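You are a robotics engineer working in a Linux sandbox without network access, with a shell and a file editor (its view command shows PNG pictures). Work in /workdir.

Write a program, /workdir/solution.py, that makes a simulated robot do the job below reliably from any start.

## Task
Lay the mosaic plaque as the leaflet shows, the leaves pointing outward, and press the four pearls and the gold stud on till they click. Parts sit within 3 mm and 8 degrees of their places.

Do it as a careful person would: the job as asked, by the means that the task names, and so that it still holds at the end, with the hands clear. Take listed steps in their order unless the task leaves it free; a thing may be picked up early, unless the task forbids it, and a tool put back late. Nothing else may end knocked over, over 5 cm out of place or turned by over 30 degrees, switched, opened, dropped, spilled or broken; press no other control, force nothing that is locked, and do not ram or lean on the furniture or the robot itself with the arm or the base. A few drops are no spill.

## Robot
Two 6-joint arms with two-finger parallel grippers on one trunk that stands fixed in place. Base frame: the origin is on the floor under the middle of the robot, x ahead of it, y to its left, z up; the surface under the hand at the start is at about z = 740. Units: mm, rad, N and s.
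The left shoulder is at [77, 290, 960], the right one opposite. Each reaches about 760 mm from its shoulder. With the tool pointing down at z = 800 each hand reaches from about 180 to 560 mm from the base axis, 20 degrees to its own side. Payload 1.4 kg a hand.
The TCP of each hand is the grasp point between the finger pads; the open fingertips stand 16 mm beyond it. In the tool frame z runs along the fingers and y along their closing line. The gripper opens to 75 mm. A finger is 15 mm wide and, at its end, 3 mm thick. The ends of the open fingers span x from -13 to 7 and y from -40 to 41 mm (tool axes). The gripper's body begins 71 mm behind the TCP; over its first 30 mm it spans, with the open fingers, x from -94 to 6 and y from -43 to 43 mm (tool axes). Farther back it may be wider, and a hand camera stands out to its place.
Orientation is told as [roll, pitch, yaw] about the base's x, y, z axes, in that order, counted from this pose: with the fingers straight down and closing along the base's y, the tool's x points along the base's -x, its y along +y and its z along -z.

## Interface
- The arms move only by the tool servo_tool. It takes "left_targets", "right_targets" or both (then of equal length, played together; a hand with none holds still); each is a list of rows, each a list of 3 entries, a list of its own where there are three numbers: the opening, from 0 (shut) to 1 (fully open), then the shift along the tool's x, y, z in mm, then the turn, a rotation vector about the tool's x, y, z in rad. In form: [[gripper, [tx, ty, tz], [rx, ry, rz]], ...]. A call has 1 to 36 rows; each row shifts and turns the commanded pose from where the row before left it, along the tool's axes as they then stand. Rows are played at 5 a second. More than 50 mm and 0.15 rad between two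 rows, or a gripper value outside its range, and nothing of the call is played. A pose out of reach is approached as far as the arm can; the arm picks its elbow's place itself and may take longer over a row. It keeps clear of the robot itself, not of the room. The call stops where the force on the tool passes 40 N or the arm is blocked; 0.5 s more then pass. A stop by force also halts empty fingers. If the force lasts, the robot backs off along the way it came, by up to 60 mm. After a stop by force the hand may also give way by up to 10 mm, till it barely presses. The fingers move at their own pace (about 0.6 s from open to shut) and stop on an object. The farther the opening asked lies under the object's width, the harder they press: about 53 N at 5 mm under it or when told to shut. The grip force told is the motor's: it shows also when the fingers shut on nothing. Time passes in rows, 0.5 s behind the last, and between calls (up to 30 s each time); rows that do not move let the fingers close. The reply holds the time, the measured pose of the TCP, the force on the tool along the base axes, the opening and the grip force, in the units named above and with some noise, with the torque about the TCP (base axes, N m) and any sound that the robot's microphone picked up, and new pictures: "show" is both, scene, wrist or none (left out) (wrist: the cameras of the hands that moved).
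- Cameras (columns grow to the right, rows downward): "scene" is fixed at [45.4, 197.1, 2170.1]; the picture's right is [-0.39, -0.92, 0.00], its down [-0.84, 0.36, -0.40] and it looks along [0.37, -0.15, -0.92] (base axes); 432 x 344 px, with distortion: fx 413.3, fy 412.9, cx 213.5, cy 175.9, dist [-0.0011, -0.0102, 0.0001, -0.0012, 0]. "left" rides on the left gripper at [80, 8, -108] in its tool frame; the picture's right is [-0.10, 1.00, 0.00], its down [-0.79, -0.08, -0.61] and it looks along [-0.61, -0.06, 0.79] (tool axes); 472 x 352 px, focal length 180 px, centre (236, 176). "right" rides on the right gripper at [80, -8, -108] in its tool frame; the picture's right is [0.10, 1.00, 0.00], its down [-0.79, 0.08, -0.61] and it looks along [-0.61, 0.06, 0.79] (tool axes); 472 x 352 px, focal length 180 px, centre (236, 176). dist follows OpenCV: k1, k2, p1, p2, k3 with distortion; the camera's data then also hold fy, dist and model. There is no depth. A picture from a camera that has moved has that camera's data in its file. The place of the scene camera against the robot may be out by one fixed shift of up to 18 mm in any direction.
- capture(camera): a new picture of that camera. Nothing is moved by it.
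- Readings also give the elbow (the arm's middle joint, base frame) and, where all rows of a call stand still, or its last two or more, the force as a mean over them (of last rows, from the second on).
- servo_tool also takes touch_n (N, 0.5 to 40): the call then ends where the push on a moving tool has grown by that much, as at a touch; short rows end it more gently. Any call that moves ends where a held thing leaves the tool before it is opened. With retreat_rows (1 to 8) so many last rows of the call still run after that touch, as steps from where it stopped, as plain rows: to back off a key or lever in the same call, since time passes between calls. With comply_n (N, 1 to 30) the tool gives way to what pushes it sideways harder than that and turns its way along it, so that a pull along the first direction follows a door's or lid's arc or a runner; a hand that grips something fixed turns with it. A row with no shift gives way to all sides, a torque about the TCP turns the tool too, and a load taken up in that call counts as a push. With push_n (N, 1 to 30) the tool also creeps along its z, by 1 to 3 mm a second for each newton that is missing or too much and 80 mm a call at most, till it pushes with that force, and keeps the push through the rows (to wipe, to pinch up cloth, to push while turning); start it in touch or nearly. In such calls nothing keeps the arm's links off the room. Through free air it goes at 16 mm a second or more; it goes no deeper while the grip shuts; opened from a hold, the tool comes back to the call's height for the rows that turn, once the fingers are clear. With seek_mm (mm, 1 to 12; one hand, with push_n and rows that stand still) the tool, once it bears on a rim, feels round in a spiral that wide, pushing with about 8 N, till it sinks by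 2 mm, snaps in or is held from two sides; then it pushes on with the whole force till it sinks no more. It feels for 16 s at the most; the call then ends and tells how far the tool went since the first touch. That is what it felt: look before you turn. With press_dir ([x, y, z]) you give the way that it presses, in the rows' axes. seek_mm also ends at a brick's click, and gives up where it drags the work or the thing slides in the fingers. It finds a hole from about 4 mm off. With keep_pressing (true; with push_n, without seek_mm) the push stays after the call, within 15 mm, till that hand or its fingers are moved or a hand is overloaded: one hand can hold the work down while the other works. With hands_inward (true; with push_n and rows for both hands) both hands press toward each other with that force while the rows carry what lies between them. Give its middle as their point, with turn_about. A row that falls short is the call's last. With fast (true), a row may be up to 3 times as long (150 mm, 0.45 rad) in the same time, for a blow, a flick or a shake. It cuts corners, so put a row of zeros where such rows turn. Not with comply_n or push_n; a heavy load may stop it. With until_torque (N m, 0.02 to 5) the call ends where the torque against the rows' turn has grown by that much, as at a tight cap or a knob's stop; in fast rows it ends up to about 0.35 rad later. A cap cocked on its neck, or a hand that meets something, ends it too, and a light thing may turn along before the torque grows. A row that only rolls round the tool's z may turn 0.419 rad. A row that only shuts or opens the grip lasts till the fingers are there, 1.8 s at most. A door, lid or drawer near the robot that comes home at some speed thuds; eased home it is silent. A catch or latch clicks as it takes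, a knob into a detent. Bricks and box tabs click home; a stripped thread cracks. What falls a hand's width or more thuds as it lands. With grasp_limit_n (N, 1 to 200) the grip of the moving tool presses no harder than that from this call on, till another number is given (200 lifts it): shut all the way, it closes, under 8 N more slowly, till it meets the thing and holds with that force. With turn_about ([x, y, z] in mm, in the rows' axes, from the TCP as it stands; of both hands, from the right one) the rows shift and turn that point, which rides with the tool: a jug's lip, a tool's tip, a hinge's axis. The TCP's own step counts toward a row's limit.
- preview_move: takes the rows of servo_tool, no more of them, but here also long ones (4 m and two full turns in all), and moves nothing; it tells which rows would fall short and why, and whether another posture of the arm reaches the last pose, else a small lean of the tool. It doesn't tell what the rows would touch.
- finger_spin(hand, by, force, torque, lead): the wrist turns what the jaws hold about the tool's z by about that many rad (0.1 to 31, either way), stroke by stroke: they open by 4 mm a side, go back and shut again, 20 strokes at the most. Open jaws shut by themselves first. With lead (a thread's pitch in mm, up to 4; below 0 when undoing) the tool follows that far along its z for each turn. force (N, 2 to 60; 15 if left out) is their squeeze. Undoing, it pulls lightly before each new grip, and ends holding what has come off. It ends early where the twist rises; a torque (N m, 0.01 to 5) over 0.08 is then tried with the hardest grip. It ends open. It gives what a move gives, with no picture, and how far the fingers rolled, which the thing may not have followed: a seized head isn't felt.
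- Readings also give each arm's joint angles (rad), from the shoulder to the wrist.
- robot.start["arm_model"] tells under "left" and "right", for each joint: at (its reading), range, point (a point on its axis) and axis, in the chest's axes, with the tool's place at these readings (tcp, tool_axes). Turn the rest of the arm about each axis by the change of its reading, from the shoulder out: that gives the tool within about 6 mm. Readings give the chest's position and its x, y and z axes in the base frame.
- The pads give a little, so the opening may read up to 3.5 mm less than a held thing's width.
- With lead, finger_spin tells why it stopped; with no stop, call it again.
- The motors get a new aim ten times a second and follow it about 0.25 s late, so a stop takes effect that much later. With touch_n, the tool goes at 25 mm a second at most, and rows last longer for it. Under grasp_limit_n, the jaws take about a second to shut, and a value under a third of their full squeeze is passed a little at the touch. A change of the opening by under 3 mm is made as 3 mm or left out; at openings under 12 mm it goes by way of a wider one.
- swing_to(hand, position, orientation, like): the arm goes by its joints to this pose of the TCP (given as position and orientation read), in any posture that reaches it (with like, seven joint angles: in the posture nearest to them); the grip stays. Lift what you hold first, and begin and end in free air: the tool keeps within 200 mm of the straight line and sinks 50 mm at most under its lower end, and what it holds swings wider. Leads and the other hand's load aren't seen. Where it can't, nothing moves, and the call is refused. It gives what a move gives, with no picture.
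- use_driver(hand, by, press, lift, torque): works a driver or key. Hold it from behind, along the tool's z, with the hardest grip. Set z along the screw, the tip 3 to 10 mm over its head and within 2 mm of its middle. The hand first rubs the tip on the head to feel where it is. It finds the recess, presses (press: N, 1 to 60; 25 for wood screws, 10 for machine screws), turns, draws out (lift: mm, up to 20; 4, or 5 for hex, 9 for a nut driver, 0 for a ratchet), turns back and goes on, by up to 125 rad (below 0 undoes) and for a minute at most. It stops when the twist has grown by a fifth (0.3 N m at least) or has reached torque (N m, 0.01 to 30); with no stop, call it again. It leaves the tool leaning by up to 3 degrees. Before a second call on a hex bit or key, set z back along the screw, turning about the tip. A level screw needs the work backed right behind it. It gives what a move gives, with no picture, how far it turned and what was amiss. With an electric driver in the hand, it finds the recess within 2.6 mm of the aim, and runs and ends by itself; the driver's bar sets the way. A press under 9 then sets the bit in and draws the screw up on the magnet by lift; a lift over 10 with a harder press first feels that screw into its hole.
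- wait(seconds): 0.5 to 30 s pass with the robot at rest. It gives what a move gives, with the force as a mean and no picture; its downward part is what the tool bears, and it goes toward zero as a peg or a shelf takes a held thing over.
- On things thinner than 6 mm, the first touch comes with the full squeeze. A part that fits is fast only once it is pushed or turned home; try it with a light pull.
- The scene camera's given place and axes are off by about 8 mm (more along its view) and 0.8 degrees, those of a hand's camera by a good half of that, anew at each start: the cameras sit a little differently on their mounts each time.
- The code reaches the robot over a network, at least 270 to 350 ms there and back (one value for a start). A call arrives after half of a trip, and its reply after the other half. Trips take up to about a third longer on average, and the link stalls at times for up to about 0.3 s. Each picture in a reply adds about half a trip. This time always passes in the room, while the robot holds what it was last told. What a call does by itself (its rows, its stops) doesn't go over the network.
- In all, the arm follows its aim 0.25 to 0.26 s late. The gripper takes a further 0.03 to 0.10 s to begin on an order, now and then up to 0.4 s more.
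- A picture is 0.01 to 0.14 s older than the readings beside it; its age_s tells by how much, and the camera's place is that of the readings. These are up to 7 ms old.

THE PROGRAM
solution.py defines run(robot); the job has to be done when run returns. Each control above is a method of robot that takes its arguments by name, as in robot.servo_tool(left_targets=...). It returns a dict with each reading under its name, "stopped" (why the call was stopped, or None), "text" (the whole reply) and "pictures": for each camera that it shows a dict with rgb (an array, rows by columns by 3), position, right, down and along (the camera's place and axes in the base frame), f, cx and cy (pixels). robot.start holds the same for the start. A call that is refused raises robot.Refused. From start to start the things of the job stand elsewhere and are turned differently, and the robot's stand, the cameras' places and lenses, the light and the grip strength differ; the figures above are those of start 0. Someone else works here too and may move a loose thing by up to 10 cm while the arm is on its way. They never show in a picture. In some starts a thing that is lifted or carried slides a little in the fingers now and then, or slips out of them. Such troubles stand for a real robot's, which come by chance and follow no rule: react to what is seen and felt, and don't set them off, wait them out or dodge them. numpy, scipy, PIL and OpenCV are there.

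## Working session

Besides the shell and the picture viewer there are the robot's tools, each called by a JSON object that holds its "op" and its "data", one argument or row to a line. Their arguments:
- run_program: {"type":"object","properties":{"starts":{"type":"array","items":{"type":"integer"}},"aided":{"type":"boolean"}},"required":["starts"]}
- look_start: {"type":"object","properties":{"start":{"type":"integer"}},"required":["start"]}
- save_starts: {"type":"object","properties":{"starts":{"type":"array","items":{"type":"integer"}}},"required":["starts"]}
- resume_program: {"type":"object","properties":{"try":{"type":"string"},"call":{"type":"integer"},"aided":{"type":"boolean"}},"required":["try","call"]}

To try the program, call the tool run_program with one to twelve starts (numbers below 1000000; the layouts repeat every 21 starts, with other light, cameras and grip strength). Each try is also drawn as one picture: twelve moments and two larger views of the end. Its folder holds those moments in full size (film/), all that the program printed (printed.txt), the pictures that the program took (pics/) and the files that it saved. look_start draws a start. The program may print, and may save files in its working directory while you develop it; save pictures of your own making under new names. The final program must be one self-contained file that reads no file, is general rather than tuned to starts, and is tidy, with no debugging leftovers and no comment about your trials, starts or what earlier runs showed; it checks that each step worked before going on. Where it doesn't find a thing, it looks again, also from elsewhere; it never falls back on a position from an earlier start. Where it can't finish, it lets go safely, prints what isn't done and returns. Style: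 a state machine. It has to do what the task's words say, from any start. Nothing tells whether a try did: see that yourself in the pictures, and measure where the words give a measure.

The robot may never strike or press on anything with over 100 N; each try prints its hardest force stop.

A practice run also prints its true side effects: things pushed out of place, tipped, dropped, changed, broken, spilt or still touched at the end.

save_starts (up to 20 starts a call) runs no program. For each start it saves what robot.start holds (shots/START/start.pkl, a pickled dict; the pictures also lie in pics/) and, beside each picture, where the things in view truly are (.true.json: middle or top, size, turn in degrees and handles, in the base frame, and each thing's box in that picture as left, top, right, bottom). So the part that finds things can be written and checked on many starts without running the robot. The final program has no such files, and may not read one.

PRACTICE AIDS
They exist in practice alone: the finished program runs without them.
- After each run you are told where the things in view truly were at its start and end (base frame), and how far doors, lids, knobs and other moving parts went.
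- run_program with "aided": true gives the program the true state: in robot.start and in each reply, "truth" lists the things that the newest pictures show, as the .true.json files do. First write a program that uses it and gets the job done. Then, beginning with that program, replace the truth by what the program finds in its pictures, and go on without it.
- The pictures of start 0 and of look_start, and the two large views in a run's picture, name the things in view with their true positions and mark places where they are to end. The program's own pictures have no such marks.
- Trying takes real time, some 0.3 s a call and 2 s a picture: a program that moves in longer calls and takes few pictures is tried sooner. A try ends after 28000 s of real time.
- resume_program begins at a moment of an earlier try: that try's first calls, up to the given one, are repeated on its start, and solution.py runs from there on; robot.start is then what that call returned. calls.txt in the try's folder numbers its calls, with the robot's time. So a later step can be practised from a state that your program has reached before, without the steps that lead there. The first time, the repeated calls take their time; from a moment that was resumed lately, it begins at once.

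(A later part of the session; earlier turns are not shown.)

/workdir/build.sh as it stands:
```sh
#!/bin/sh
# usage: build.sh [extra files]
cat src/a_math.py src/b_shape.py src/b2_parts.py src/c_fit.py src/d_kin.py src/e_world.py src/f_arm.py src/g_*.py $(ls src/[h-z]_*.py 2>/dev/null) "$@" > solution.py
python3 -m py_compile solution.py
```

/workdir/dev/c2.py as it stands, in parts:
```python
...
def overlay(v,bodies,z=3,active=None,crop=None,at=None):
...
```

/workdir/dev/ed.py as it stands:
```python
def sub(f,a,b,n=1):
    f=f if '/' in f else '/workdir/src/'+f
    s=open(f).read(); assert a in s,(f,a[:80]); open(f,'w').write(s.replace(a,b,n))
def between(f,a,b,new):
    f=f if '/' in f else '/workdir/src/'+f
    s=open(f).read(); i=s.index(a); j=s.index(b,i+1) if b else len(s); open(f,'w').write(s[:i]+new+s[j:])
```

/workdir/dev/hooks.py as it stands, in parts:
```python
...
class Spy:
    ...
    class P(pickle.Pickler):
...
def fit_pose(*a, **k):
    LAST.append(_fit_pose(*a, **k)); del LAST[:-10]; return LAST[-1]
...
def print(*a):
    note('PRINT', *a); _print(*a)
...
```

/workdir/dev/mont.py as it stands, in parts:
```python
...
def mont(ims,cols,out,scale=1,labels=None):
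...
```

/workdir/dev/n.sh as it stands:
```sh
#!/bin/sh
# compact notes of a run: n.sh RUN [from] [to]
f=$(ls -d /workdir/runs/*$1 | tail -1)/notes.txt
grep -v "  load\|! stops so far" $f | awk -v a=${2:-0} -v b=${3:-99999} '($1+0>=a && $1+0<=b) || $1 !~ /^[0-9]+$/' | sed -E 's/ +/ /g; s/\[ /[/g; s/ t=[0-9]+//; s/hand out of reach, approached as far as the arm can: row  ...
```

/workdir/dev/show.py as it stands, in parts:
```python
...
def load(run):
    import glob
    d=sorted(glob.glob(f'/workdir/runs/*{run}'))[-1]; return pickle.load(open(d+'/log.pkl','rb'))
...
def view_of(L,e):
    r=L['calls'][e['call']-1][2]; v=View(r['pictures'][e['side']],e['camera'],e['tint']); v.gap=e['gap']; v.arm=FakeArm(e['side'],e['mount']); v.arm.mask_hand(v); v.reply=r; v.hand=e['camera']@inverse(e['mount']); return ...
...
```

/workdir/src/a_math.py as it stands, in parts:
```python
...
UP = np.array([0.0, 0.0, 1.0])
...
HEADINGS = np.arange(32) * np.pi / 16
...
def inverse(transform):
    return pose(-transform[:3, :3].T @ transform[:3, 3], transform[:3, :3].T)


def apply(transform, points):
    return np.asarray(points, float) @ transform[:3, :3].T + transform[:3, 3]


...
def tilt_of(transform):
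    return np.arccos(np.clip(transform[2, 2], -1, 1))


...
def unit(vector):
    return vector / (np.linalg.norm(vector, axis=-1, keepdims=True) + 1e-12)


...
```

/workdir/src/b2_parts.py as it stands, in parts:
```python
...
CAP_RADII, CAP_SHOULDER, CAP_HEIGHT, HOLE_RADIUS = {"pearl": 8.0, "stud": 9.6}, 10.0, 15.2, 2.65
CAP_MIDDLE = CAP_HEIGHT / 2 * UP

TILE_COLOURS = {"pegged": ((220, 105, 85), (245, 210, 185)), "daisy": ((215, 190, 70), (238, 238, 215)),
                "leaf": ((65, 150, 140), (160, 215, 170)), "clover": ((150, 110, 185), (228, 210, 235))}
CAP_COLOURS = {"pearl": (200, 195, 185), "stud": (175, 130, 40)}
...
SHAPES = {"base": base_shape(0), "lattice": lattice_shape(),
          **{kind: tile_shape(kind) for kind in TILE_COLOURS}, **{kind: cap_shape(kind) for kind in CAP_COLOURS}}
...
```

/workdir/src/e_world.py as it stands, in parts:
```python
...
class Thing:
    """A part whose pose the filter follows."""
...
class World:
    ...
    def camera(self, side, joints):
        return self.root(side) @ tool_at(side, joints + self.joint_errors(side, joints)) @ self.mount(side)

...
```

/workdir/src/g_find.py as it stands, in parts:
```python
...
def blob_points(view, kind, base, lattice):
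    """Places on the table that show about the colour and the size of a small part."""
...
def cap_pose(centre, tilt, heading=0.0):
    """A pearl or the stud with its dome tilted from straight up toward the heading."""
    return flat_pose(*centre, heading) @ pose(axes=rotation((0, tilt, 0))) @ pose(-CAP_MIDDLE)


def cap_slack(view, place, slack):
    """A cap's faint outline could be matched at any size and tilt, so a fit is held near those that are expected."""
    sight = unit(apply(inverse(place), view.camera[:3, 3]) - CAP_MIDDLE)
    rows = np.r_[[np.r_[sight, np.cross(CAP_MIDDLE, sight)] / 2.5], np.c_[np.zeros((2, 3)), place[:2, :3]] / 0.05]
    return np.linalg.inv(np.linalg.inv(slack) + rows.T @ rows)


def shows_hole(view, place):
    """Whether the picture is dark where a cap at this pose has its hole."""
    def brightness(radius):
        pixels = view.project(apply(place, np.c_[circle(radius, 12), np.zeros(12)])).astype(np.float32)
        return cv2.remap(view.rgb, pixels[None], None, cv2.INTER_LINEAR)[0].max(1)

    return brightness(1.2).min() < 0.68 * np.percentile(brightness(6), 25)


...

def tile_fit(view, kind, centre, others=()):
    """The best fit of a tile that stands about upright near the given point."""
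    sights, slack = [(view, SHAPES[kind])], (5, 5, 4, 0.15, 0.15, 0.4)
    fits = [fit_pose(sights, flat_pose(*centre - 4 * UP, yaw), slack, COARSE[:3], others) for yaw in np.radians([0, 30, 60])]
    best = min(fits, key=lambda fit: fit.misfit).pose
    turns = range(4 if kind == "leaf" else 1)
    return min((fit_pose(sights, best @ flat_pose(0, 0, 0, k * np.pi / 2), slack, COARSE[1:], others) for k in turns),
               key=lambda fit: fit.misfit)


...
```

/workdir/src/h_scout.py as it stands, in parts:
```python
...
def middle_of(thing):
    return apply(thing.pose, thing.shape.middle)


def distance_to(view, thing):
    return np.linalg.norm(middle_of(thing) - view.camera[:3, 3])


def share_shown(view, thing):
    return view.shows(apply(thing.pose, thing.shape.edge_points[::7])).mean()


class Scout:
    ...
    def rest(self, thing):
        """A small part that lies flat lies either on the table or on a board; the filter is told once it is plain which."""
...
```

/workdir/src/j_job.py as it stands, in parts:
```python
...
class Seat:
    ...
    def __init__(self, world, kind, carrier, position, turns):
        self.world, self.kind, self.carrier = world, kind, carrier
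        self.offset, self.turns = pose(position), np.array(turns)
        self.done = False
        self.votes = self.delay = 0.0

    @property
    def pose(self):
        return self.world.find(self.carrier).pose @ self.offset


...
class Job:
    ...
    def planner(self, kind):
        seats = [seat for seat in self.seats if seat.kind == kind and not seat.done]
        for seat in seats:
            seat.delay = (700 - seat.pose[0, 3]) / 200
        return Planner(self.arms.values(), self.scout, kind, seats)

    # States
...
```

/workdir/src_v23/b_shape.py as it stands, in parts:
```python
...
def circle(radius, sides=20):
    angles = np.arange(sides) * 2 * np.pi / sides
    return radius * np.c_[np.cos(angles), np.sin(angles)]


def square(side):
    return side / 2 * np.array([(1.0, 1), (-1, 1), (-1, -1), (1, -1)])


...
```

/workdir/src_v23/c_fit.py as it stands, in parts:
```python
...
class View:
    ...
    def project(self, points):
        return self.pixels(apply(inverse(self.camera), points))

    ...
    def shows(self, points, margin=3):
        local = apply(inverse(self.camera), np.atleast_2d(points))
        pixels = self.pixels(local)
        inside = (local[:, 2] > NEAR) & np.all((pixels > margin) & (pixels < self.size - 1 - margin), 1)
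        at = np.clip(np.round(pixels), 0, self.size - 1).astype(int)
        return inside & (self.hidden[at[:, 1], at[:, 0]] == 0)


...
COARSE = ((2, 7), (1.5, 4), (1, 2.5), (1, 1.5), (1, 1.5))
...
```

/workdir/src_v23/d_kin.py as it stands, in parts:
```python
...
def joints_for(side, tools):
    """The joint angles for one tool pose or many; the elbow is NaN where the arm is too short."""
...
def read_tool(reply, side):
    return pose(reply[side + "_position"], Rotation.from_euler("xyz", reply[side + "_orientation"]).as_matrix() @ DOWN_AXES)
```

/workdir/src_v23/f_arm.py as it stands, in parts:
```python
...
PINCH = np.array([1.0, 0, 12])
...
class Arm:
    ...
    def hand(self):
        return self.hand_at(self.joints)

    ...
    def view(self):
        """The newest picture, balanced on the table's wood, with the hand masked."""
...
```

```bash
cd /workdir; grep -h "sits\|PRINT.*sit" runs/023_start37/notes.txt | awk '$1>330' | sed 's/sits //' | tr '\n' ';' | cut -c1-1500; echo; for r in runs/023_* runs/021_*; do grep -h "sits" $r/notes.txt; done | awk '{k=$3; n[k]++; if($4<1) b[k]=b[k]" ["$4" "$5" "$6" "$7"]"} END{for(k in n) print k,n[k],b[k]}'; ls dev | tr '\n' ' '
```

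```text
345 le 1 91/92 z0.2 t2;353 le 1 92/92 z0.2 t2;366 cl 1 84/84 z-1.2 t0;372 cl 1 91/90 z-0.7 t0;382 cl 1 92/90 z-0.4 t1;396 cl 1 85/84 z-0.7 t0;397 pe 1 86/83 z-0.8 t1;397 da 0 70/69 z3.9 t2;397 da 1 80/78 z1.6 t1;397 da 1 78/81 z1.3 t1;397 da 1 81/82 z1.4 t1;397 le 1 85/78 z1.7 t3;397 le 1 83/82 z1.2 t1;397 le 1 88/87 z-0.5 t1;397 le 1 89/89 z-0.3 t2;397 cl 1 89/81 z0.5 t1;397 cl 1 94/90 z-1.8 t0;397 cl 1 94/93 z-1.9 t0;398 da 0 77/75 z4.6 t0;398 cl 1 93/91 z-1.3 t1;399 da -1 78/68 z5.2 t1;399 PRINT inspect: a daisy tile does not sit in its cell;407 da 1 77/78 z2.7 t2;408 pe 1 88/88 z-0.9 t1;408 da 0 79/62 z2.8 t1;408 da 0 78/82 z3.3 t1;408 da 1 73/82 z2.8 t1;408 da 1 85/89 z1.3 t2;408 le 1 87/85 z0.5 t2;408 le 1 82/80 z0.5 t2;408 le 1 81/84 z1.9 t1;408 le 1 91/90 z0.1 t2;408 cl 1 82/82 z0.1 t2;408 cl 1 91/90 z-1.7 t0;408 cl 1 94/91 z-1.7 t1;409 da 0 84/81 z4.5 t0;409 da 1 81/78 z2.6 t1;409 cl 1 92/93 z-1.0 t1;410 da 1 81/74 z2.7 t1;

le 66  [-0.50 42/29 z1.7 t8] [0 56/56 z1.0 t8] [0 85/82 z3.4 t2] [0 91/88 z3.7 t1] [0 88/90 z3.1 t1]
da 68  [-1 84/72 z3.1 t2] [0 70/69 z3.9 t2] [0 77/75 z4.6 t0] [-1 78/68 z5.2 t1] [0 79/62 z2.8 t1] [0 78/82 z3.3 t1] [0 84/81 z4.5 t0]
pe 15 
cl 60 
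c2.py cal.pkl caps.pkl common.py ed.py fingers.pkl geo.py hooks.py kin.py lib0.py lib1.py mont.py n.sh p1.py parts0.py plot.py res.py rp.py show.py survey.pkl t1.py t10.py t11.py t12.py t13.py t14.py t15.py t16.py t17.py t18.py t19.py t2.py t20.py t21.py t22.py t23.py t24.py t25.py t26.py t27.py t28.py t29.py t3.py t30.py t31.py t32.py t33.py t34.py t35.py t36.py t37.py t38.py t39.py t4.py t40.py t41.py t42.py t43.py t44.py t45.py t46.py t47.py t48.py t49.py t5.py t50.py t51.py t52.py t53.py t6.py t60.py t61.py t62.py t63.py t64.py t65.py t66.py t67.py t7.py t8.py t9.py tiles.pkl 
```

```bash
cd /workdir/dev; cat > p1.py <<'E'
from ed import *
J='j_job.py'
sub(J,'''        self.votes = self.delay = 0.0
''','''        self.votes = self.delay = 0.0
        self.checks = 0
''')
sub(J,'''        for seat in seats:
            if seat.votes < 0:
''','''        for seat in seats:
            seat.checks += 1
            if seat.votes < 0.7 * (1 - seat.checks):
''')
E
python3 p1.py; cd ..; cat > exp/stud.py <<'E'

def FIX(job):
    job.seats = [s for s in job.seats if s.kind in ('lattice', 'pegged', 'stud')]
E
./build.sh dev/hooks.py exp/stud.py
```

```text
(no output)
```

{"op": "run_program", "data": {
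  "starts": [22,33]
}}

```text
start 22: the program ran to its end; ended at 2019 s after 400 calls; force stops 0; side effects: none; picture: runs/024_start22/film.png
truly, at the start (base frame, mm): plaque base middle [507.0, 74.0, 755.0], turned -93.0 degrees; mosaic lattice middle [593.0, 345.0, 762.0], turned -83.0 degrees; daisy tile middle [527.0, -167.0, 756.0], turned 7.0 degrees; daisy tile middle [415.0, -307.0, 753.0], turned 145.0 degrees; daisy tile middle [673.0, -270.0, 756.0], turned -114.0 degrees; daisy tile middle [593.0, -101.0, 756.0], turned -7.0 degrees; leaf tile middle [363.0, -144.0, 748.0], turned 61.0 degrees; leaf tile middle [527.0, -299.0, 756.0], turned -92.0 degrees; leaf tile middle [593.0, -233.0, 756.0], turned -85.0 degrees; leaf tile middle [669.0, -126.0, 756.0], turned -109.0 degrees; clover tile middle [461.0, -167.0, 756.0], turned -84.0 degrees; clover tile middle [350.0, -229.0, 748.0], turned 16.0 degrees; clover tile middle [527.0, -101.0, 756.0], turned -84.0 degrees; clover tile middle [593.0, -167.0, 756.0], turned 180.0 degrees; pegged tile middle [527.0, -233.0, 760.0], turned -91.0 degrees; corner pearl middle [447.0, 405.0, 755.0], turned -173.0 degrees
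truly, at the end (base frame, mm): plaque base middle [507.0, 74.0, 755.0], turned -94.0 degrees; mosaic lattice middle [507.0, 74.0, 760.0], turned -94.0 degrees; daisy tile middle [527.0, -167.0, 756.0], turned 7.0 degrees; daisy tile middle [415.0, -307.0, 753.0], turned 145.0 degrees; daisy tile middle [673.0, -270.0, 756.0], turned -114.0 degrees; daisy tile middle [593.0, -101.0, 756.0], turned -7.0 degrees; leaf tile middle [363.0, -144.0, 748.0], turned 61.0 degrees; leaf tile middle [593.0, -233.0, 756.0], turned -85.0 degrees; leaf tile middle [669.0, -126.0, 756.0], turned -109.0 degrees; clover tile middle [461.0, -167.0, 756.0], turned -84.0 degrees; clover tile middle [350.0, -229.0, 748.0], turned 16.0 degrees; clover tile middle [527.0, -101.0, 756.0], turned -84.0 degrees; clover tile middle [593.0, -167.0, 756.0], turned 180.0 degrees; pegged tile middle [507.0, 74.0, 770.0], turned -94.0 degrees; corner pearl middle [460.0, 302.0, 755.0], turned -173.0 degrees; corner pearl middle [457.0, 235.0, 755.0], turned -166.0 degrees
grasp: the fingers do not get down beside the stud
grasp: the fingers do not get down beside the stud
press: the stud did not click on
approach: the stud is not where it was
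approach: the stud is not where it was
approach: the stud is not where it was
approach: the stud is not where it was
approach: the stud is not where it was
approach: the stud is not where it was
approach: the stud is not where it was
approach: the stud is not where it was
approach: the stud is not where it was
approach: the stud is not where it was
approach: the stud is not where it was
approach: the stud is not where it was
insert: the stud does not go in
approach: the stud is not where it was
approach: the stud is not where it was
approach: the stud is not where it was
approach: the stud is not where it was
approach: the stud is not where it was
insert: the stud does not go in
grasp: the fingers do not get down beside the stud
approach: the stud is not where it was
Not laid: stud
calls 400 views 256 cpu 153

start 33: the program ran to its end; ended at 1212 s after 246 calls; force stops 0; side effects: none; picture: runs/024_start33/film.png
truly, at the start (base frame, mm): plaque base middle [493.0, 79.0, 755.0], turned -79.0 degrees; mosaic lattice middle [595.0, 340.0, 762.0], turned -90.0 degrees; daisy tile middle [527.0, -167.0, 756.0], turned 7.0 degrees; daisy tile middle [461.0, -233.0, 756.0], turned 0.0 degrees; daisy tile middle [593.0, -299.0, 756.0], turned 8.0 degrees; daisy tile middle [593.0, -101.0, 756.0], turned -7.0 degrees; leaf tile middle [461.0, -101.0, 756.0], turned -178.0 degrees; leaf tile middle [527.0, -299.0, 756.0], turned -92.0 degrees; leaf tile middle [593.0, -233.0, 756.0], turned -85.0 degrees; leaf tile middle [659.0, -167.0, 756.0], turned -95.0 degrees; clover tile middle [346.0, -143.0, 748.0], turned -42.0 degrees; clover tile middle [461.0, -299.0, 756.0], turned -179.0 degrees; clover tile middle [527.0, -101.0, 756.0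], turned -84.0 degrees; clover tile middle [593.0, -167.0, 756.0], turned 180.0 degrees; pegged tile middle [669.0, -294.0, 760.0], turned -140.0 degrees; corner pearl middle [476.0, 405.0, 755.0], turned 154.0 degrees
truly, at the end (base frame, mm): plaque base middle [493.0, 79.0, 755.0], turned -79.0 degrees; mosaic lattice middle [493.0, 79.0, 760.0], turned -169.0 degrees; daisy tile middle [527.0, -167.0, 756.0], turned 7.0 degrees; daisy tile middle [461.0, -233.0, 756.0], turned 0.0 degrees; daisy tile middle [593.0, -299.0, 756.0], turned 8.0 degrees; daisy tile middle [593.0, -101.0, 756.0], turned -7.0 degrees; leaf tile middle [461.0, -101.0, 756.0], turned -178.0 degrees; leaf tile middle [527.0, -299.0, 756.0], turned -92.0 degrees; leaf tile middle [593.0, -233.0, 756.0], turned -85.0 degrees; leaf tile middle [659.0, -167.0, 756.0], turned -95.0 degrees; clover tile middle [346.0, -143.0, 748.0], turned -42.0 degrees; clover tile middle [461.0, -299.0, 756.0], turned -179.0 degrees; clover tile middle [527.0, -101.0, 756.0], turned -84.0 degrees; clover tile middle [593.0, -167.0, 756.0], turned 180.0 degrees; pegged tile middle [493.0, 79.0, 770.0], turned -79.0 degrees; corner pearl middle [476.0, 405.0, 755.0], turned 154.0 degrees
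press: the stud did not click on
approach: the stud is not where it was
approach: the stud is not where it was
approach: the stud is not where it was
approach: the stud is not where it was
approach: the stud is not where it was
press: the stud did not click on
approach: the stud is not where it was
approach: the stud is not where it was
insert: the stud does not go in
The plaque is laid.
calls 246 views 166 cpu 89
```

```bash
cd /workdir; W=330 sh dev/n.sh 024_start33 38 200 | sed 's/PRINT //' | head -32; cat > dev/stud.py <<'E'
from show import *
L=load(sys.argv[1]); a,b=int(sys.argv[2]),int(sys.argv[3]); kind=sys.argv[4] if len(sys.argv)>4 else 'stud'
ims=[];lab=[];last=None
for e in L['views']:
    if not a<=e['call']<=b: continue
    v=view_of(L,e); c=[(P,f) for k,P,f in e['parts'] if k==kind and not (abs(P[2,3]-763)<1.5 and kind=='pearl')]
    c.sort(key=lambda p:np.linalg.norm(p[0][:3,3]-v.hand[:3,3]))
    if e['load']: P,f=v.hand@e['load'][1],'L'
    elif c: P,f=c[0]; f='+' if f else '-'
    elif last is None: continue
    else: P,f=last,'?'
    last=P; m=apply(P,SHAPES[kind].middle); d=np.linalg.norm(m-v.camera[:3,3])
    if d>300 or not v.shows(m)[0] and f!='L': continue
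    ims.append(overlay(v,[(SHAPES[kind],P,2)] if f!='?' else [],d/(4.4*SHAPES[kind].radius),crop=150,at=m)); lab.append('%d%s%s t%.0f z%.0f'%(e['call'],e['state'][:2],f,57*tilt_of(P),m[2]-740))
mont(ims,10,'v/a.png',1,lab)
E
cd dev; python3 stud.py 024_start33 38 135
```

```text
 carry>38 insert>39 {40 lower 0 [-1.5 -1. 4.1 -0.1]} {43 lower 1 [2.2 -1.1 -0.2 1.1]} releas>43 {44 sits pe 1 91/84 z0.1 t1}
44 pegged: inspec>44 {45 sits pe 1 91/90 z1.4 t1}
45 stud: approa>45 grasp>46 carry>48 set_do>48
52 stud: find_d>52
53 stud: approa>53
54 stud: approa<55
56 stud: approa>57
58 stud: approa<59 grasp<60 carry<62 insert<63 {66 lower 0 [0.1 0.1 5.7 -0.1]} {69 lower 1 [-0. -2. 5.7 0. ]} {72 lower 2 [-2.7 6.1 -0.7 -0.1]} press<72 {77 press: the stud did not click on} recove<77 carry<79 set_do<79
82 stud: find_d<82
82 stud: approa<82
83 stud: approa<83
84 stud: approa<84 {85 approach: the stud is not where it was} recove<85
87 stud: approa<87
88 stud: approa<88 {90 approach: the stud is not where it was} recove<90
92 stud: search<92
94 stud: search>94
96 stud: approa<96 grasp<97 carry<99 set_do<99
102 stud: find_d<102
102 stud: approa<102 {103 approach: the stud is not where it was} recove<103
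105 stud: search<105
107 stud: search>107
108 stud: search>108
109 stud: search>109
110 stud: search>110
111 stud: approa>111 {113 approach: the stud is not where it was} recove>113
115 stud: search>115
116 stud: approa>116
117 stud: approa<118
119 stud: approa<119 {121 approach: the stud is not where it was} recove<121
123 stud: search<123
125 stud: search>125
126 stud: approa>126
```

View /workdir/v/a.png

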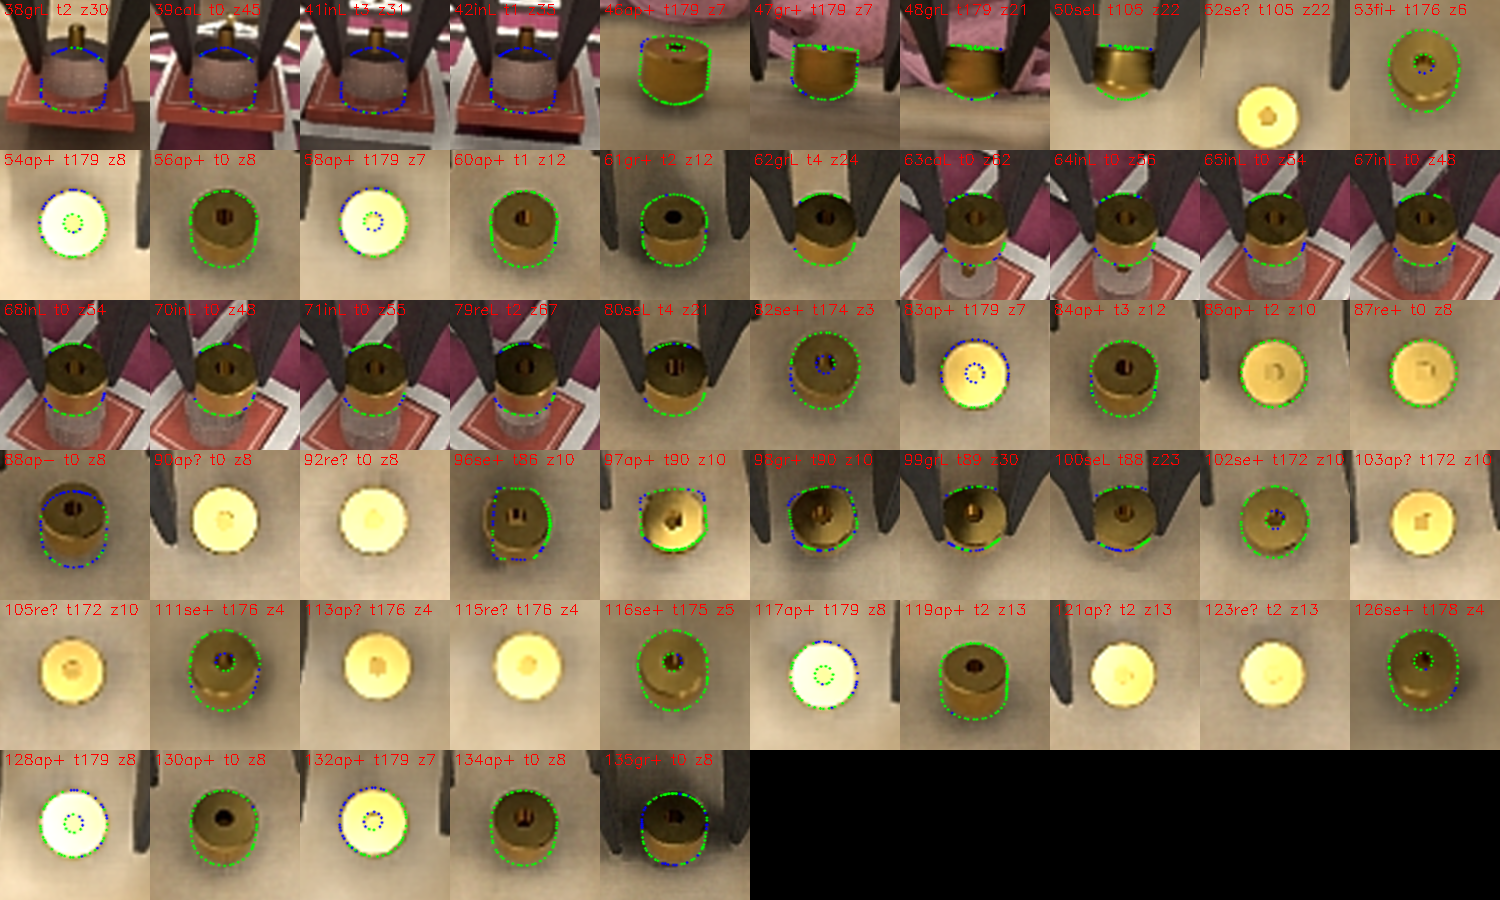

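```bash
cd /workdir/dev; sed -i "s/    if not a<=e\['call'\]<=b: continue/    if not a<=e['call']<=b or e['state'] in ('recover','insert'): continue/; s/crop=150,at=m/crop=130,at=m/; s/4.4\*SHAPES/5*SHAPES/; s/mont(ims,10/mont(ims,12/; s/'%d%s%s t%.0f z%.0f'/'%d%s%s%.0f z%.0f'/" stud.py; python3 stud.py 024_start33 158 246; cp ../v/a.png ../v/b.png; python3 stud.py 024_start22 42 190
```

```text
(no output)
```

View /workdir/v/b.png

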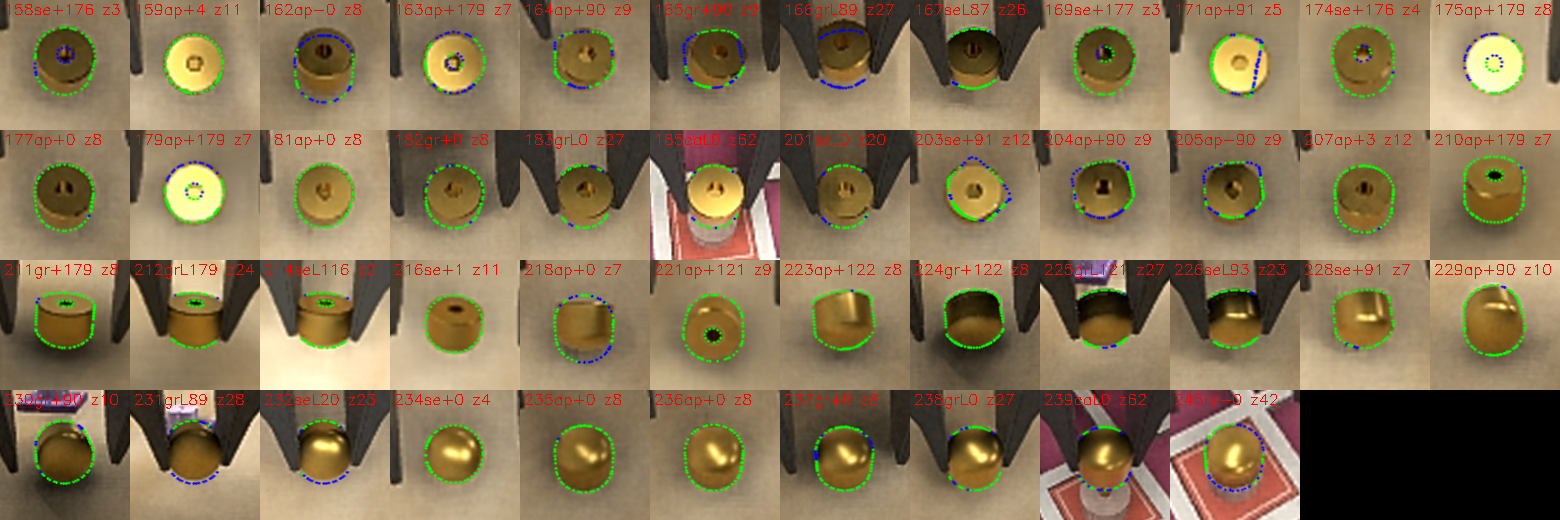

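View /workdir/v/a.png

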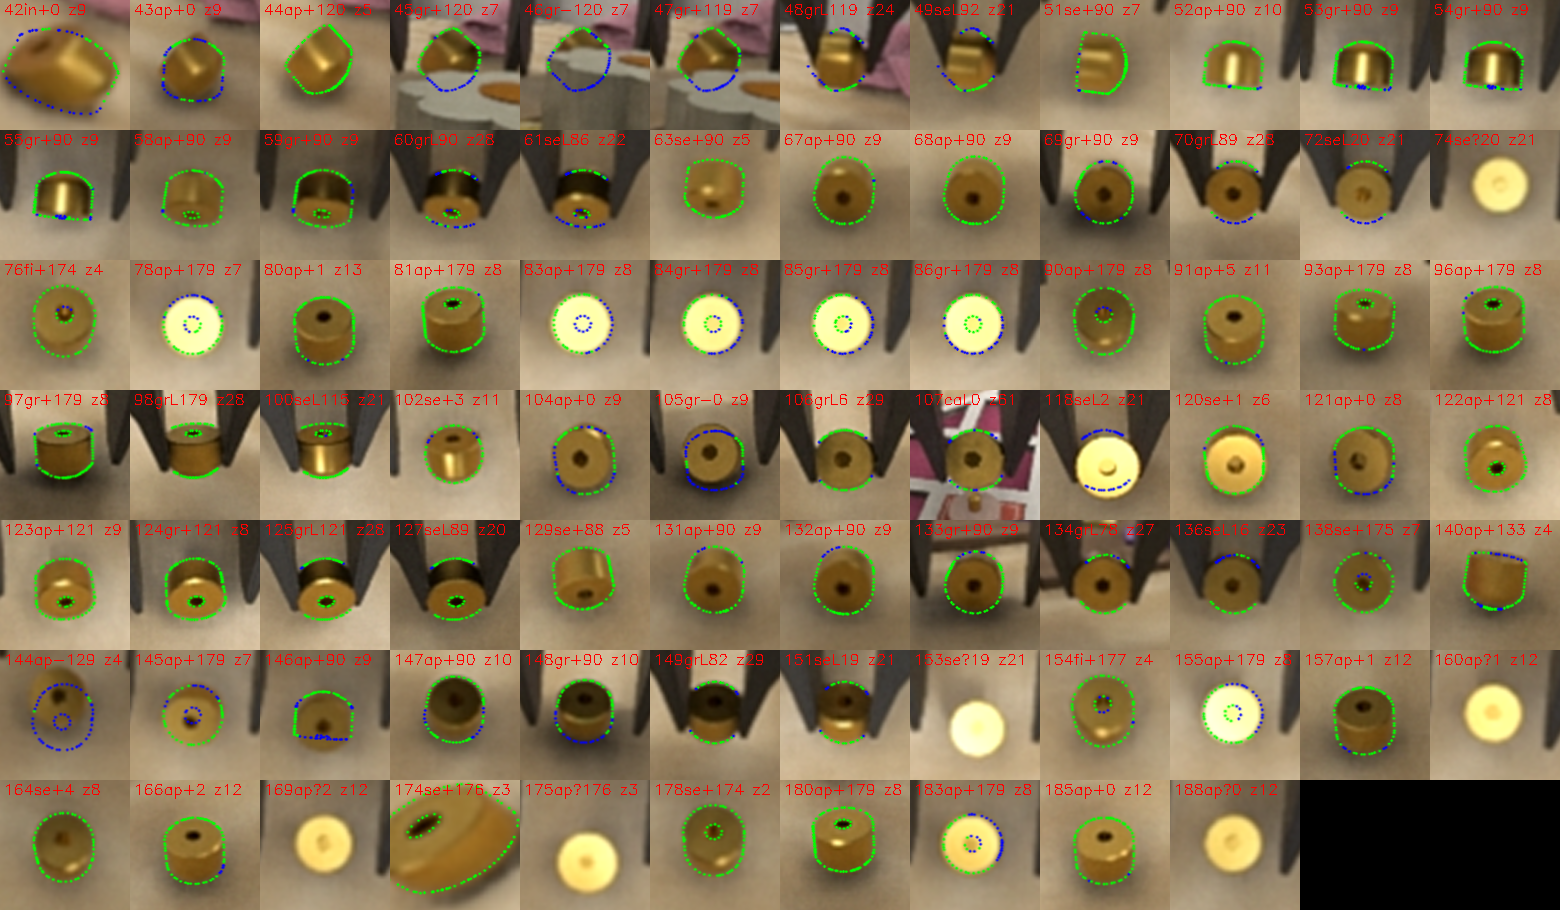

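```bash
cd /workdir/dev; cat > t68.py <<'E'
from show import *
for run,calls in (('024_start22',[52,53,54,55,58,59,83,84,85,86,72,100,127]),('024_start33',[50,214,224,232])):
  L=load(run)
  for e in L['views']:
    if e['call'] in calls:
        H=e['camera']@inverse(e['mount']); r=L['calls'][e['call']-1][2]; s=e['side']
        lean=np.arcsin(H[2,0])*-57.3; f=np.array(r[s+'_ft_force'])
        print(e['call'],s[0],e['state'],'lean %.0f'%lean,'head %.0f'%(57*np.arctan2(-H[1,0],-H[0,0])),apply(H,PINCH).round(1),'F',f.round(),joints_for(s,read_tool(r,s)).round(2))
  for c in (calls[-3:] if '22' in run else calls):
    r=L['calls'][c][2]; s=list(L['calls'][c][1])[0].split('_')[0]; print('  after',c,np.array(r[s+'_position']).round(),np.array(r[s+'_ft_force']).round(),np.array(L['calls'][c-1][2][s+'_position']).round())
E
python3 t68.py | sed -E 's/ +/ /g'
```

```text
52 r approach lean -29 head -2 [298.9 -2.1 789.4] F [2. 1. 0.] [ 0.68 1.12 -0.55 1.36 0.33 0.62]
53 r grasp lean -28 head -2 [296.8 -3.9 753. ] F [-2. -0. 0.] [ 0.68 1.17 -0.5 1.25 0.32 0.63]
54 r grasp lean -28 head -2 [296.5 -4. 752.8] F [-2. -2. 1.] [ 0.68 1.17 -0.49 1.24 0.33 0.64]
55 r grasp lean -28 head -2 [296.9 -4.5 752.4] F [-0. -0. 0.] [ 0.68 1.16 -0.47 1.23 0.33 0.63]
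58 r approach lean -5 head -2 [294.2 -5.8 789.8] F [-0. -0. 0.] [ 0.78 0.73 -0. 0.86 0.07 0.8 ]
59 r grasp lean -4 head -2 [295.2 -3.8 753.5] F [-1. -1. 1.] [0.78 0.8 0.03 0.75 0.07 0.81]
72 r set_down lean -32 head -45 [299.4 99.9 759.7] F [ 1. 1. -0.] [ 0.74 1.02 -0.21 0.75 0.58 1.5 ]
83 r approach lean -34 head -32 [299. 95.8 790.6] F [-1. -1. 0.] [ 0.74 1.13 -0.54 1.13 0.58 1.23]
84 r grasp lean -35 head -32 [300.2 98.2 765.5] F [-3. -2. 5.] [ 0.74 1.18 -0.53 1.06 0.59 1.24]
85 r grasp lean -35 head -33 [301.1 99.9 764.3] F [-2. -1. 9.] [ 0.74 1.18 -0.51 1.03 0.6 1.25]
86 r grasp lean -35 head -33 [300.8 99.4 763.8] F [-1. -2. 13.] [ 0.74 1.17 -0.51 1.02 0.6 1.25]
100 l set_down lean -32 head 67 [349.1 199.5 762.6] F [-0. 0. 0.] [ 0.04 0.82 0.23 0.87 -0.46 -1.1 ]
127 l set_down lean 8 head -44 [350.7 -48.7 759.9] F [ 1. -2. -1.] [-0.84 1.06 -0.51 0.98 0.05 -0.08]
 after 72 [308. 102. 768.] [-2. -1. 5.] [309. 102. 772.]
 after 100 [360. 203. 760.] [-0. 0. 1.] [360. 201. 770.]
 after 127 [367. -36. 761.] [ 2. -2. 2.] [369. -38. 771.]
50 r set_down lean -24 head 89 [300.9 -48.9 766.5] F [-0. 0. -0.] [ 0.95 1.04 -0.34 1.27 -0.24 -0.61]
214 r set_down lean -32 head -67 [298.9 -50.5 764.1] F [-1. -0. -0.] [0.4 0.69 0.48 0.47 0.57 1.53]
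224 l grasp lean 29 head -70 [299. -50.3 750.4] F [ 0. 0. -0.] [-0.96 0.61 0.43 -0.01 -0.09 0.28]
232 l set_down lean -32 head -67 [300.5 99. 763.2] F [-1. 0. -0.] [-0.85 1.09 -0.33 1.31 0.19 0.35]
 after 50 [314. -52. 769.] [-4. -8. 3.] [315. -51. 782.]
 after 214 [311. -58. 759.] [ 2. -0. 1.] [311. -57. 772.]
 after 224 [306. -55. 786.] [ 0. -0. -1.] [307. -57. 767.]
 after 232 [309. 85. 760.] [-3. 4. 2.] [310. 86. 772.]
```

```bash
cd /workdir/dev; cat > t69.py <<'E'
from show import *
L=load('024_start22')
for c in (72,73,83,84,85,86,53,54,55):
    r=L['calls'][c-1][2]; print(c,np.array(r['right_ft_force']).round(1),np.array(r['right_moment']).round(2))
E
python3 t69.py; python3 show.py 024_start22 86,55 1.3 0 raw
```

```text
72 [ 0.8  0.8 -0.4] [-0.02  0.    0.  ]
73 [-2.  -1.3  5.3] [-0.19 -0.37 -0.17]
83 [-1.3 -0.7  0. ] [ 0.02 -0.01  0.  ]
84 [-3.4 -2.4  5. ] [-0.19 -0.44 -0.14]
85 [-2.  -1.   8.9] [-0.4  -0.8  -0.25]
86 [-1.2 -1.9 13.1] [-0.59 -1.22 -0.38]
53 [-2.3 -0.4  0.4] [ 0.01  0.01 -0.03]
54 [-1.8 -1.5  0.9] [ 0.04 -0.05  0.01]
55 [-0.5 -0.4  0. ] [ 0.04 -0.08 -0.02]
```

View /workdir/v/a.png

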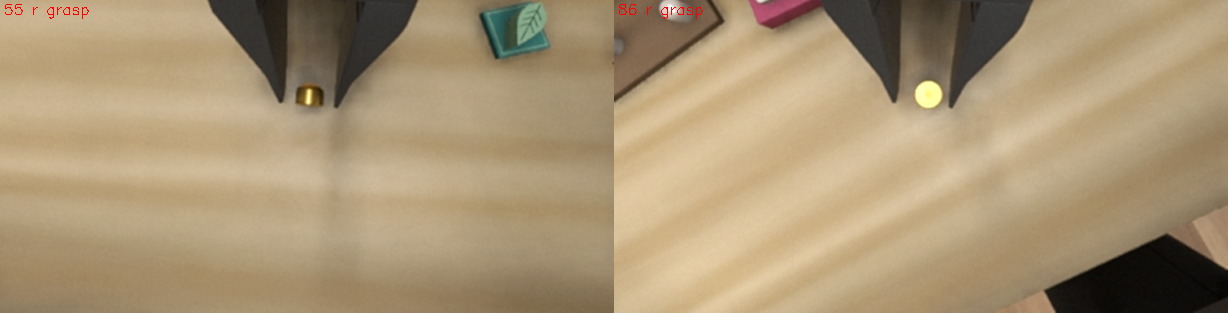

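```bash
cd /workdir/dev; cat > p1.py <<'E'
from ed import *
between('g_find.py','def shows_hole','def tile_fit','''def hole_support(view, place):
    """How well the picture bears out a cap's hole: 1 for a dark spot, below 0 for none, 0 if it faces away."""
    def brightness(radius):
        pixels = view.project(apply(place, np.c_[circle(radius, 12), np.zeros(12)])).astype(np.float32)
        return cv2.remap(view.rgb, pixels[None], None, cv2.INTER_LINEAR)[0].max(1)

    if unit(place[:3, 3] - view.camera[:3, 3]) @ place[:3, 2] < 0.3:
        return 0.0
    return np.clip((0.9 - brightness(1.2).min() / np.percentile(brightness(5.5), 25)) / 0.25, -0.3, 1)


def cap_fit(view, kind, centre, others=(), known=None):
    """The best fit of a cap whose middle is near the given point, in any of the ways in which it can rest.

    Where the picture leaves it open, a pose that is known beforehand wins, or else the upright one.
    """
    def fit_from(guess, stages=COARSE[1:]):
        slack = cap_slack(view, guess, np.diag(np.square([4, 4, 4, 0.25, 0.25, 0.01])))
        return fit_pose([(view, SHAPES[kind])], guess, slack, stages, others)

    fits = [fit_from(cap_pose(centre, 0) if known is None else known)]
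    if fits[0].score < 0.25 and known is None:
        return fits[0]
    centre = apply(fits[0].pose, CAP_MIDDLE)
    fits += [fit_from(cap_pose(centre, tilt, heading), COARSE[2:])
             for tilt in CAP_TILTS for heading in (HEADINGS[::4] if 0 < tilt < np.pi else [0])]
    return min(fits, key=lambda fit: fit.misfit - 0.2 * hole_support(view, fit.pose)
               + 0.03 * (fit is not fits[0]) + 0.03 * (fit.pose[2, 2] < 0.9))


''')
sub('b2_parts.py','''CAP_MIDDLE = CAP_HEIGHT / 2 * UP
''','''CAP_MIDDLE = CAP_HEIGHT / 2 * UP
# A cap rests on its foot, on its wall, on the flank of its dome, or on the top of it.
CAP_TILTS = np.radians([0, 90, 121, 180])
''')
E
python3 p1.py; cat > t70.py <<'E'
from show import *
import collections
def P_at(L,c,k='stud'): return [P for e in L['views'] if e['call']==c for kk,P,f in e['parts'] if kk==k][0]
def flip(P): return cap_pose(apply(P,CAP_MIDDLE),np.pi/2,np.arctan2(-P[1,2],-P[0,2]))
def inv(P): return cap_pose(np.r_[apply(P,CAP_MIDDLE)[:2],747.6],np.pi)
A=load('024_start22');B=load('024_start33')
S=[(A,42,44,P_at(A,44)),(A,51,59,P_at(A,58)),(A,63,69,flip(P_at(A,68))),(A,74,97,inv(P_at(A,96))),(A,120,124,P_at(A,124)),(A,129,133,flip(P_at(A,132))),(A,153,188,inv(P_at(A,180))),
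(B,52,61,inv(P_at(B,54))),(B,102,135,inv(P_at(B,128))),(B,203,211,inv(P_at(B,210))),(B,216,224,P_at(B,224)),(B,228,230,P_at(B,230)),(B,234,237,P_at(B,237))]
T=[]
for L,a,b,P in S: T+=[(L,e,'stud',P) for e in L['views'] if a<=e['call']<=b and not e['load']]
for n in ('21','28','30','37'):
    L=load('023_start'+n)
    for e in L['views']:
        if e['state'] in ('calibrate','approach','find_dropped') and e['call']<136+300*(n!='37'):
            T+=[(L,e,k,cap_pose(apply(P,CAP_MIDDLE),0)) for k,P,f in e['parts'] if k in CAP_COLOURS and P[2,3]<756]
G=collections.defaultdict(list); t0=time.time(); n=0
for L,e,k,P in T[:400]:
    v=view_of(L,e); t=Thing(k,P); dd=distance_to(v,t)
    if dd>280 or share_shown(v,t)<.9: continue
    s=unit(middle_of(t)-v.camera[:3,3])
    pts=[p for p in blob_points(v,k,None,None) if np.linalg.norm(np.cross(middle_of(t)-v.camera[:3,3],unit(p-v.camera[:3,3])))<9]
    key=(k,30*round(57.3*tilt_of(P)/30),'steep' if s[2]<-.95 else 'near' if dd<200 else 'far')
    if not pts: G[key].append('-'); continue
    f=cap_fit(v,k,pts[0]); n+=1
    G[key].append('l' if f.score<.7 else '.' if f.pose[:3,2]@P[:3,2]>.9 else '[%d:%d]'%(e['call'],57.3*tilt_of(f.pose)))
for k in sorted(G): print(*k,''.join(G[k]))
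print((time.time()-t0)/n)
E
python3 t70.py
```

```text
pearl 0 far .......-..........
pearl 0 near .l.........llll........
pearl 0 steep l-.
stud 0 far ...[199:119]...
stud 0 near ................
stud 0 steep .
stud 90 near ....l.[69:89]....[228:0][229:3]l
stud 90 steep ...[55:1].
stud 120 near ..[120:1].....l
stud 120 steep ...
stud 180 far .[174:4]
stud 180 near [80:2][81:1][90:2][91:0][93:1][96:1][97:2].[157:1][164:1][166:0].[180:0]....[61:0]..[119:1]...-.[210:1][211:2]
stud 180 steep --------------------.---------[203:2].[205:2]
0.2375254282584557
```

```bash
cd /workdir/dev; cat > t71.py <<'E'
exec(open('t70.py').read().split('G=coll')[0])
ims=[];lab=[]
for L,e,k,P in T:
    if (L is A and e['call'] in (69,80,93,157,164,120)) or (L is B and e['call'] in (210,228,229,61)):
        v=view_of(L,e); t=Thing(k,P)
        p=[p for p in blob_points(v,k,None,None) if np.linalg.norm(np.cross(middle_of(t)-v.camera[:3,3],unit(p-v.camera[:3,3])))<9][0]
        def ff(g,st=COARSE[1:]): return fit_pose([(v,SHAPES[k])],g,cap_slack(v,g,np.diag(np.square([4,4,4,.25,.25,.01]))),st)
        u=ff(cap_pose(p,0)); c=apply(u.pose,CAP_MIDDLE); Q=P.copy(); Q[:3,3]+=c-middle_of(t); Q2=P.copy(); Q2[:3,3]+=p-middle_of(t)
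        F=[u,ff(Q,COARSE[2:]),ff(Q),ff(Q2),ff(P)]
        print(e['call'],(c-middle_of(t)).round(),(p-middle_of(t)).round(),' | '.join('%.2f %.2f h%.1f'%(f.score,f.misfit,hole_support(v,f.pose)) for f in F))
        for f in F[:2]: ims.append(overlay(v,[(SHAPES[k],f.pose,1)],distance_to(v,t)/42,crop=140,at=middle_of(t))); lab.append(str(e['call']))
mont(ims,10,'v/a.png',1,lab)
E
python3 t71.py | sed -E 's/ +/ /g'
```

```text
69 [-0. -1. 2.] [-2. -5. 2.] 0.75 0.25 h0.0 | 0.90 0.20 h1.0 | 0.62 0.33 h1.0 | 0.44 0.43 h0.9 | 0.49 0.41 h1.0
80 [-1. -3. 2.] [0. 2. 3.] 1.00 0.09 h0.0 | 0.38 0.49 h1.0 | 1.00 0.11 h1.0 | 1.00 0.10 h1.0 | 1.00 0.10 h1.0
93 [-0. -1. 5.] [-1. -3. 3.] 0.85 0.20 h0.0 | 0.28 0.56 h-0.3 | 1.00 0.16 h1.0 | 0.99 0.17 h1.0 | 1.00 0.16 h1.0
120 [-1. -2. -0.] [-2. -3. 3.] 0.79 0.23 h0.0 | 0.50 0.40 h-0.2 | 0.49 0.41 h-0.1 | 0.86 0.18 h1.0 | 0.86 0.18 h1.0
157 [ 0. -3. 2.] [-1. 1. 3.] 0.99 0.09 h0.0 | 0.36 0.50 h1.0 | 1.00 0.13 h1.0 | 1.00 0.12 h1.0 | 1.00 0.13 h1.0
164 [ 1. -0. 1.] [-1. -1. 3.] 1.00 0.07 h0.0 | 0.98 0.13 h0.5 | 1.00 0.13 h0.5 | 0.97 0.13 h0.5 | 0.98 0.12 h0.5
61 [ 0. -1. 4.] [-1. 1. 3.] 0.99 0.25 h0.0 | 0.34 0.53 h-0.3 | 0.96 0.24 h1.0 | 0.98 0.24 h1.0 | 0.95 0.25 h1.0
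210 [1. 2. 3.] [-1. -3. 3.] 0.99 0.13 h0.0 | 0.27 0.57 h-0.3 | 1.00 0.13 h1.0 | 0.99 0.14 h1.0 | 0.99 0.14 h1.0
228 [ 1. -3. 0.] [ 1. -1. 1.] 0.80 0.21 h0.0 | 0.95 0.10 h0.0 | 0.98 0.08 h0.0 | 0.95 0.10 h0.0 | 0.98 0.08 h0.0
229 [ 1. -4. 2.] [-0. 1. 1.] 0.76 0.21 h0.0 | 0.98 0.09 h0.0 | 0.97 0.10 h0.0 | 0.97 0.11 h0.0 | 0.97 0.11 h0.0
```

View /workdir/v/a.png

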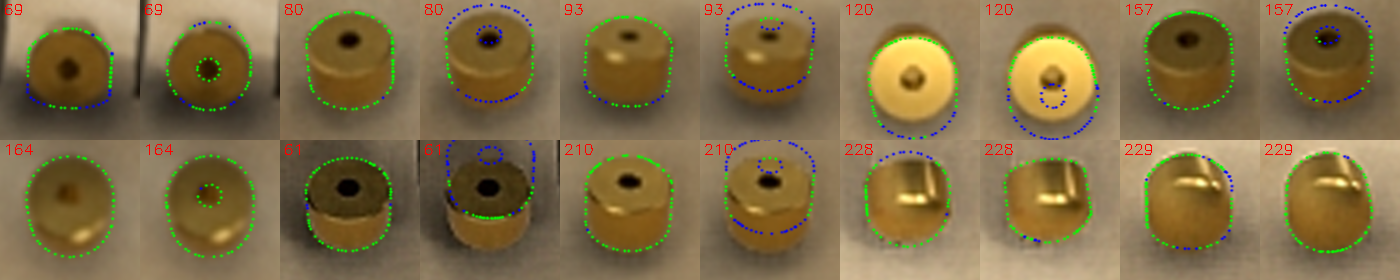

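```bash
cd /workdir/dev; cat > p1.py <<'E'
from ed import *
between('g_find.py','    def fit_from(guess, stages','def tile_fit','''    def fit_from(guess):
        slack = cap_slack(view, guess, np.diag(np.square([4, 4, 4, 0.25, 0.25, 0.01])))
        return fit_pose([(view, SHAPES[kind])], guess, slack, COARSE[1:], others)

    def doubt(fit):
        return fit.misfit - 0.25 * hole_support(view, fit.pose) + 0.03 * (fit is not first) + 0.03 * (fit.pose[2, 2] < 0.9)

    first = fit_from(cap_pose(centre, 0) if known is None else known)
    if first.score < 0.25 and known is None:
        return first
    # Guesses are turned about the middle of the cap's bulk, which lies a little toward its foot.
    centre = apply(first.pose, CAP_MIDDLE - 1.1 * UP)
    fits = sorted((fit_from(cap_pose(centre, tilt, heading) @ pose(1.1 * UP)) for tilt in CAP_TILTS
                   for heading in (np.arange(10) * np.pi / 5 if 0 < tilt < np.pi else [0])), key=doubt)
    return min([first] + fits[:1] + [fit_from(fit.pose) for fit in fits[:3]], key=doubt)


''')
E
python3 p1.py; python3 t70.py
```

```text
pearl 0 far .......-.........[10:91]
pearl 0 near ...........[133:121]lll........
pearl 0 steep .-.
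stud 0 far ...[199:122]...
stud 0 near ................
stud 0 steep .
stud 90 near .............l
stud 90 steep .....
stud 120 near ..[120:1].....l
stud 120 steep ...
stud 180 far ..
stud 180 near ..[90:2].....................-...
stud 180 steep --------------------.---------[203:2].[205:2]
0.41029762671544
```

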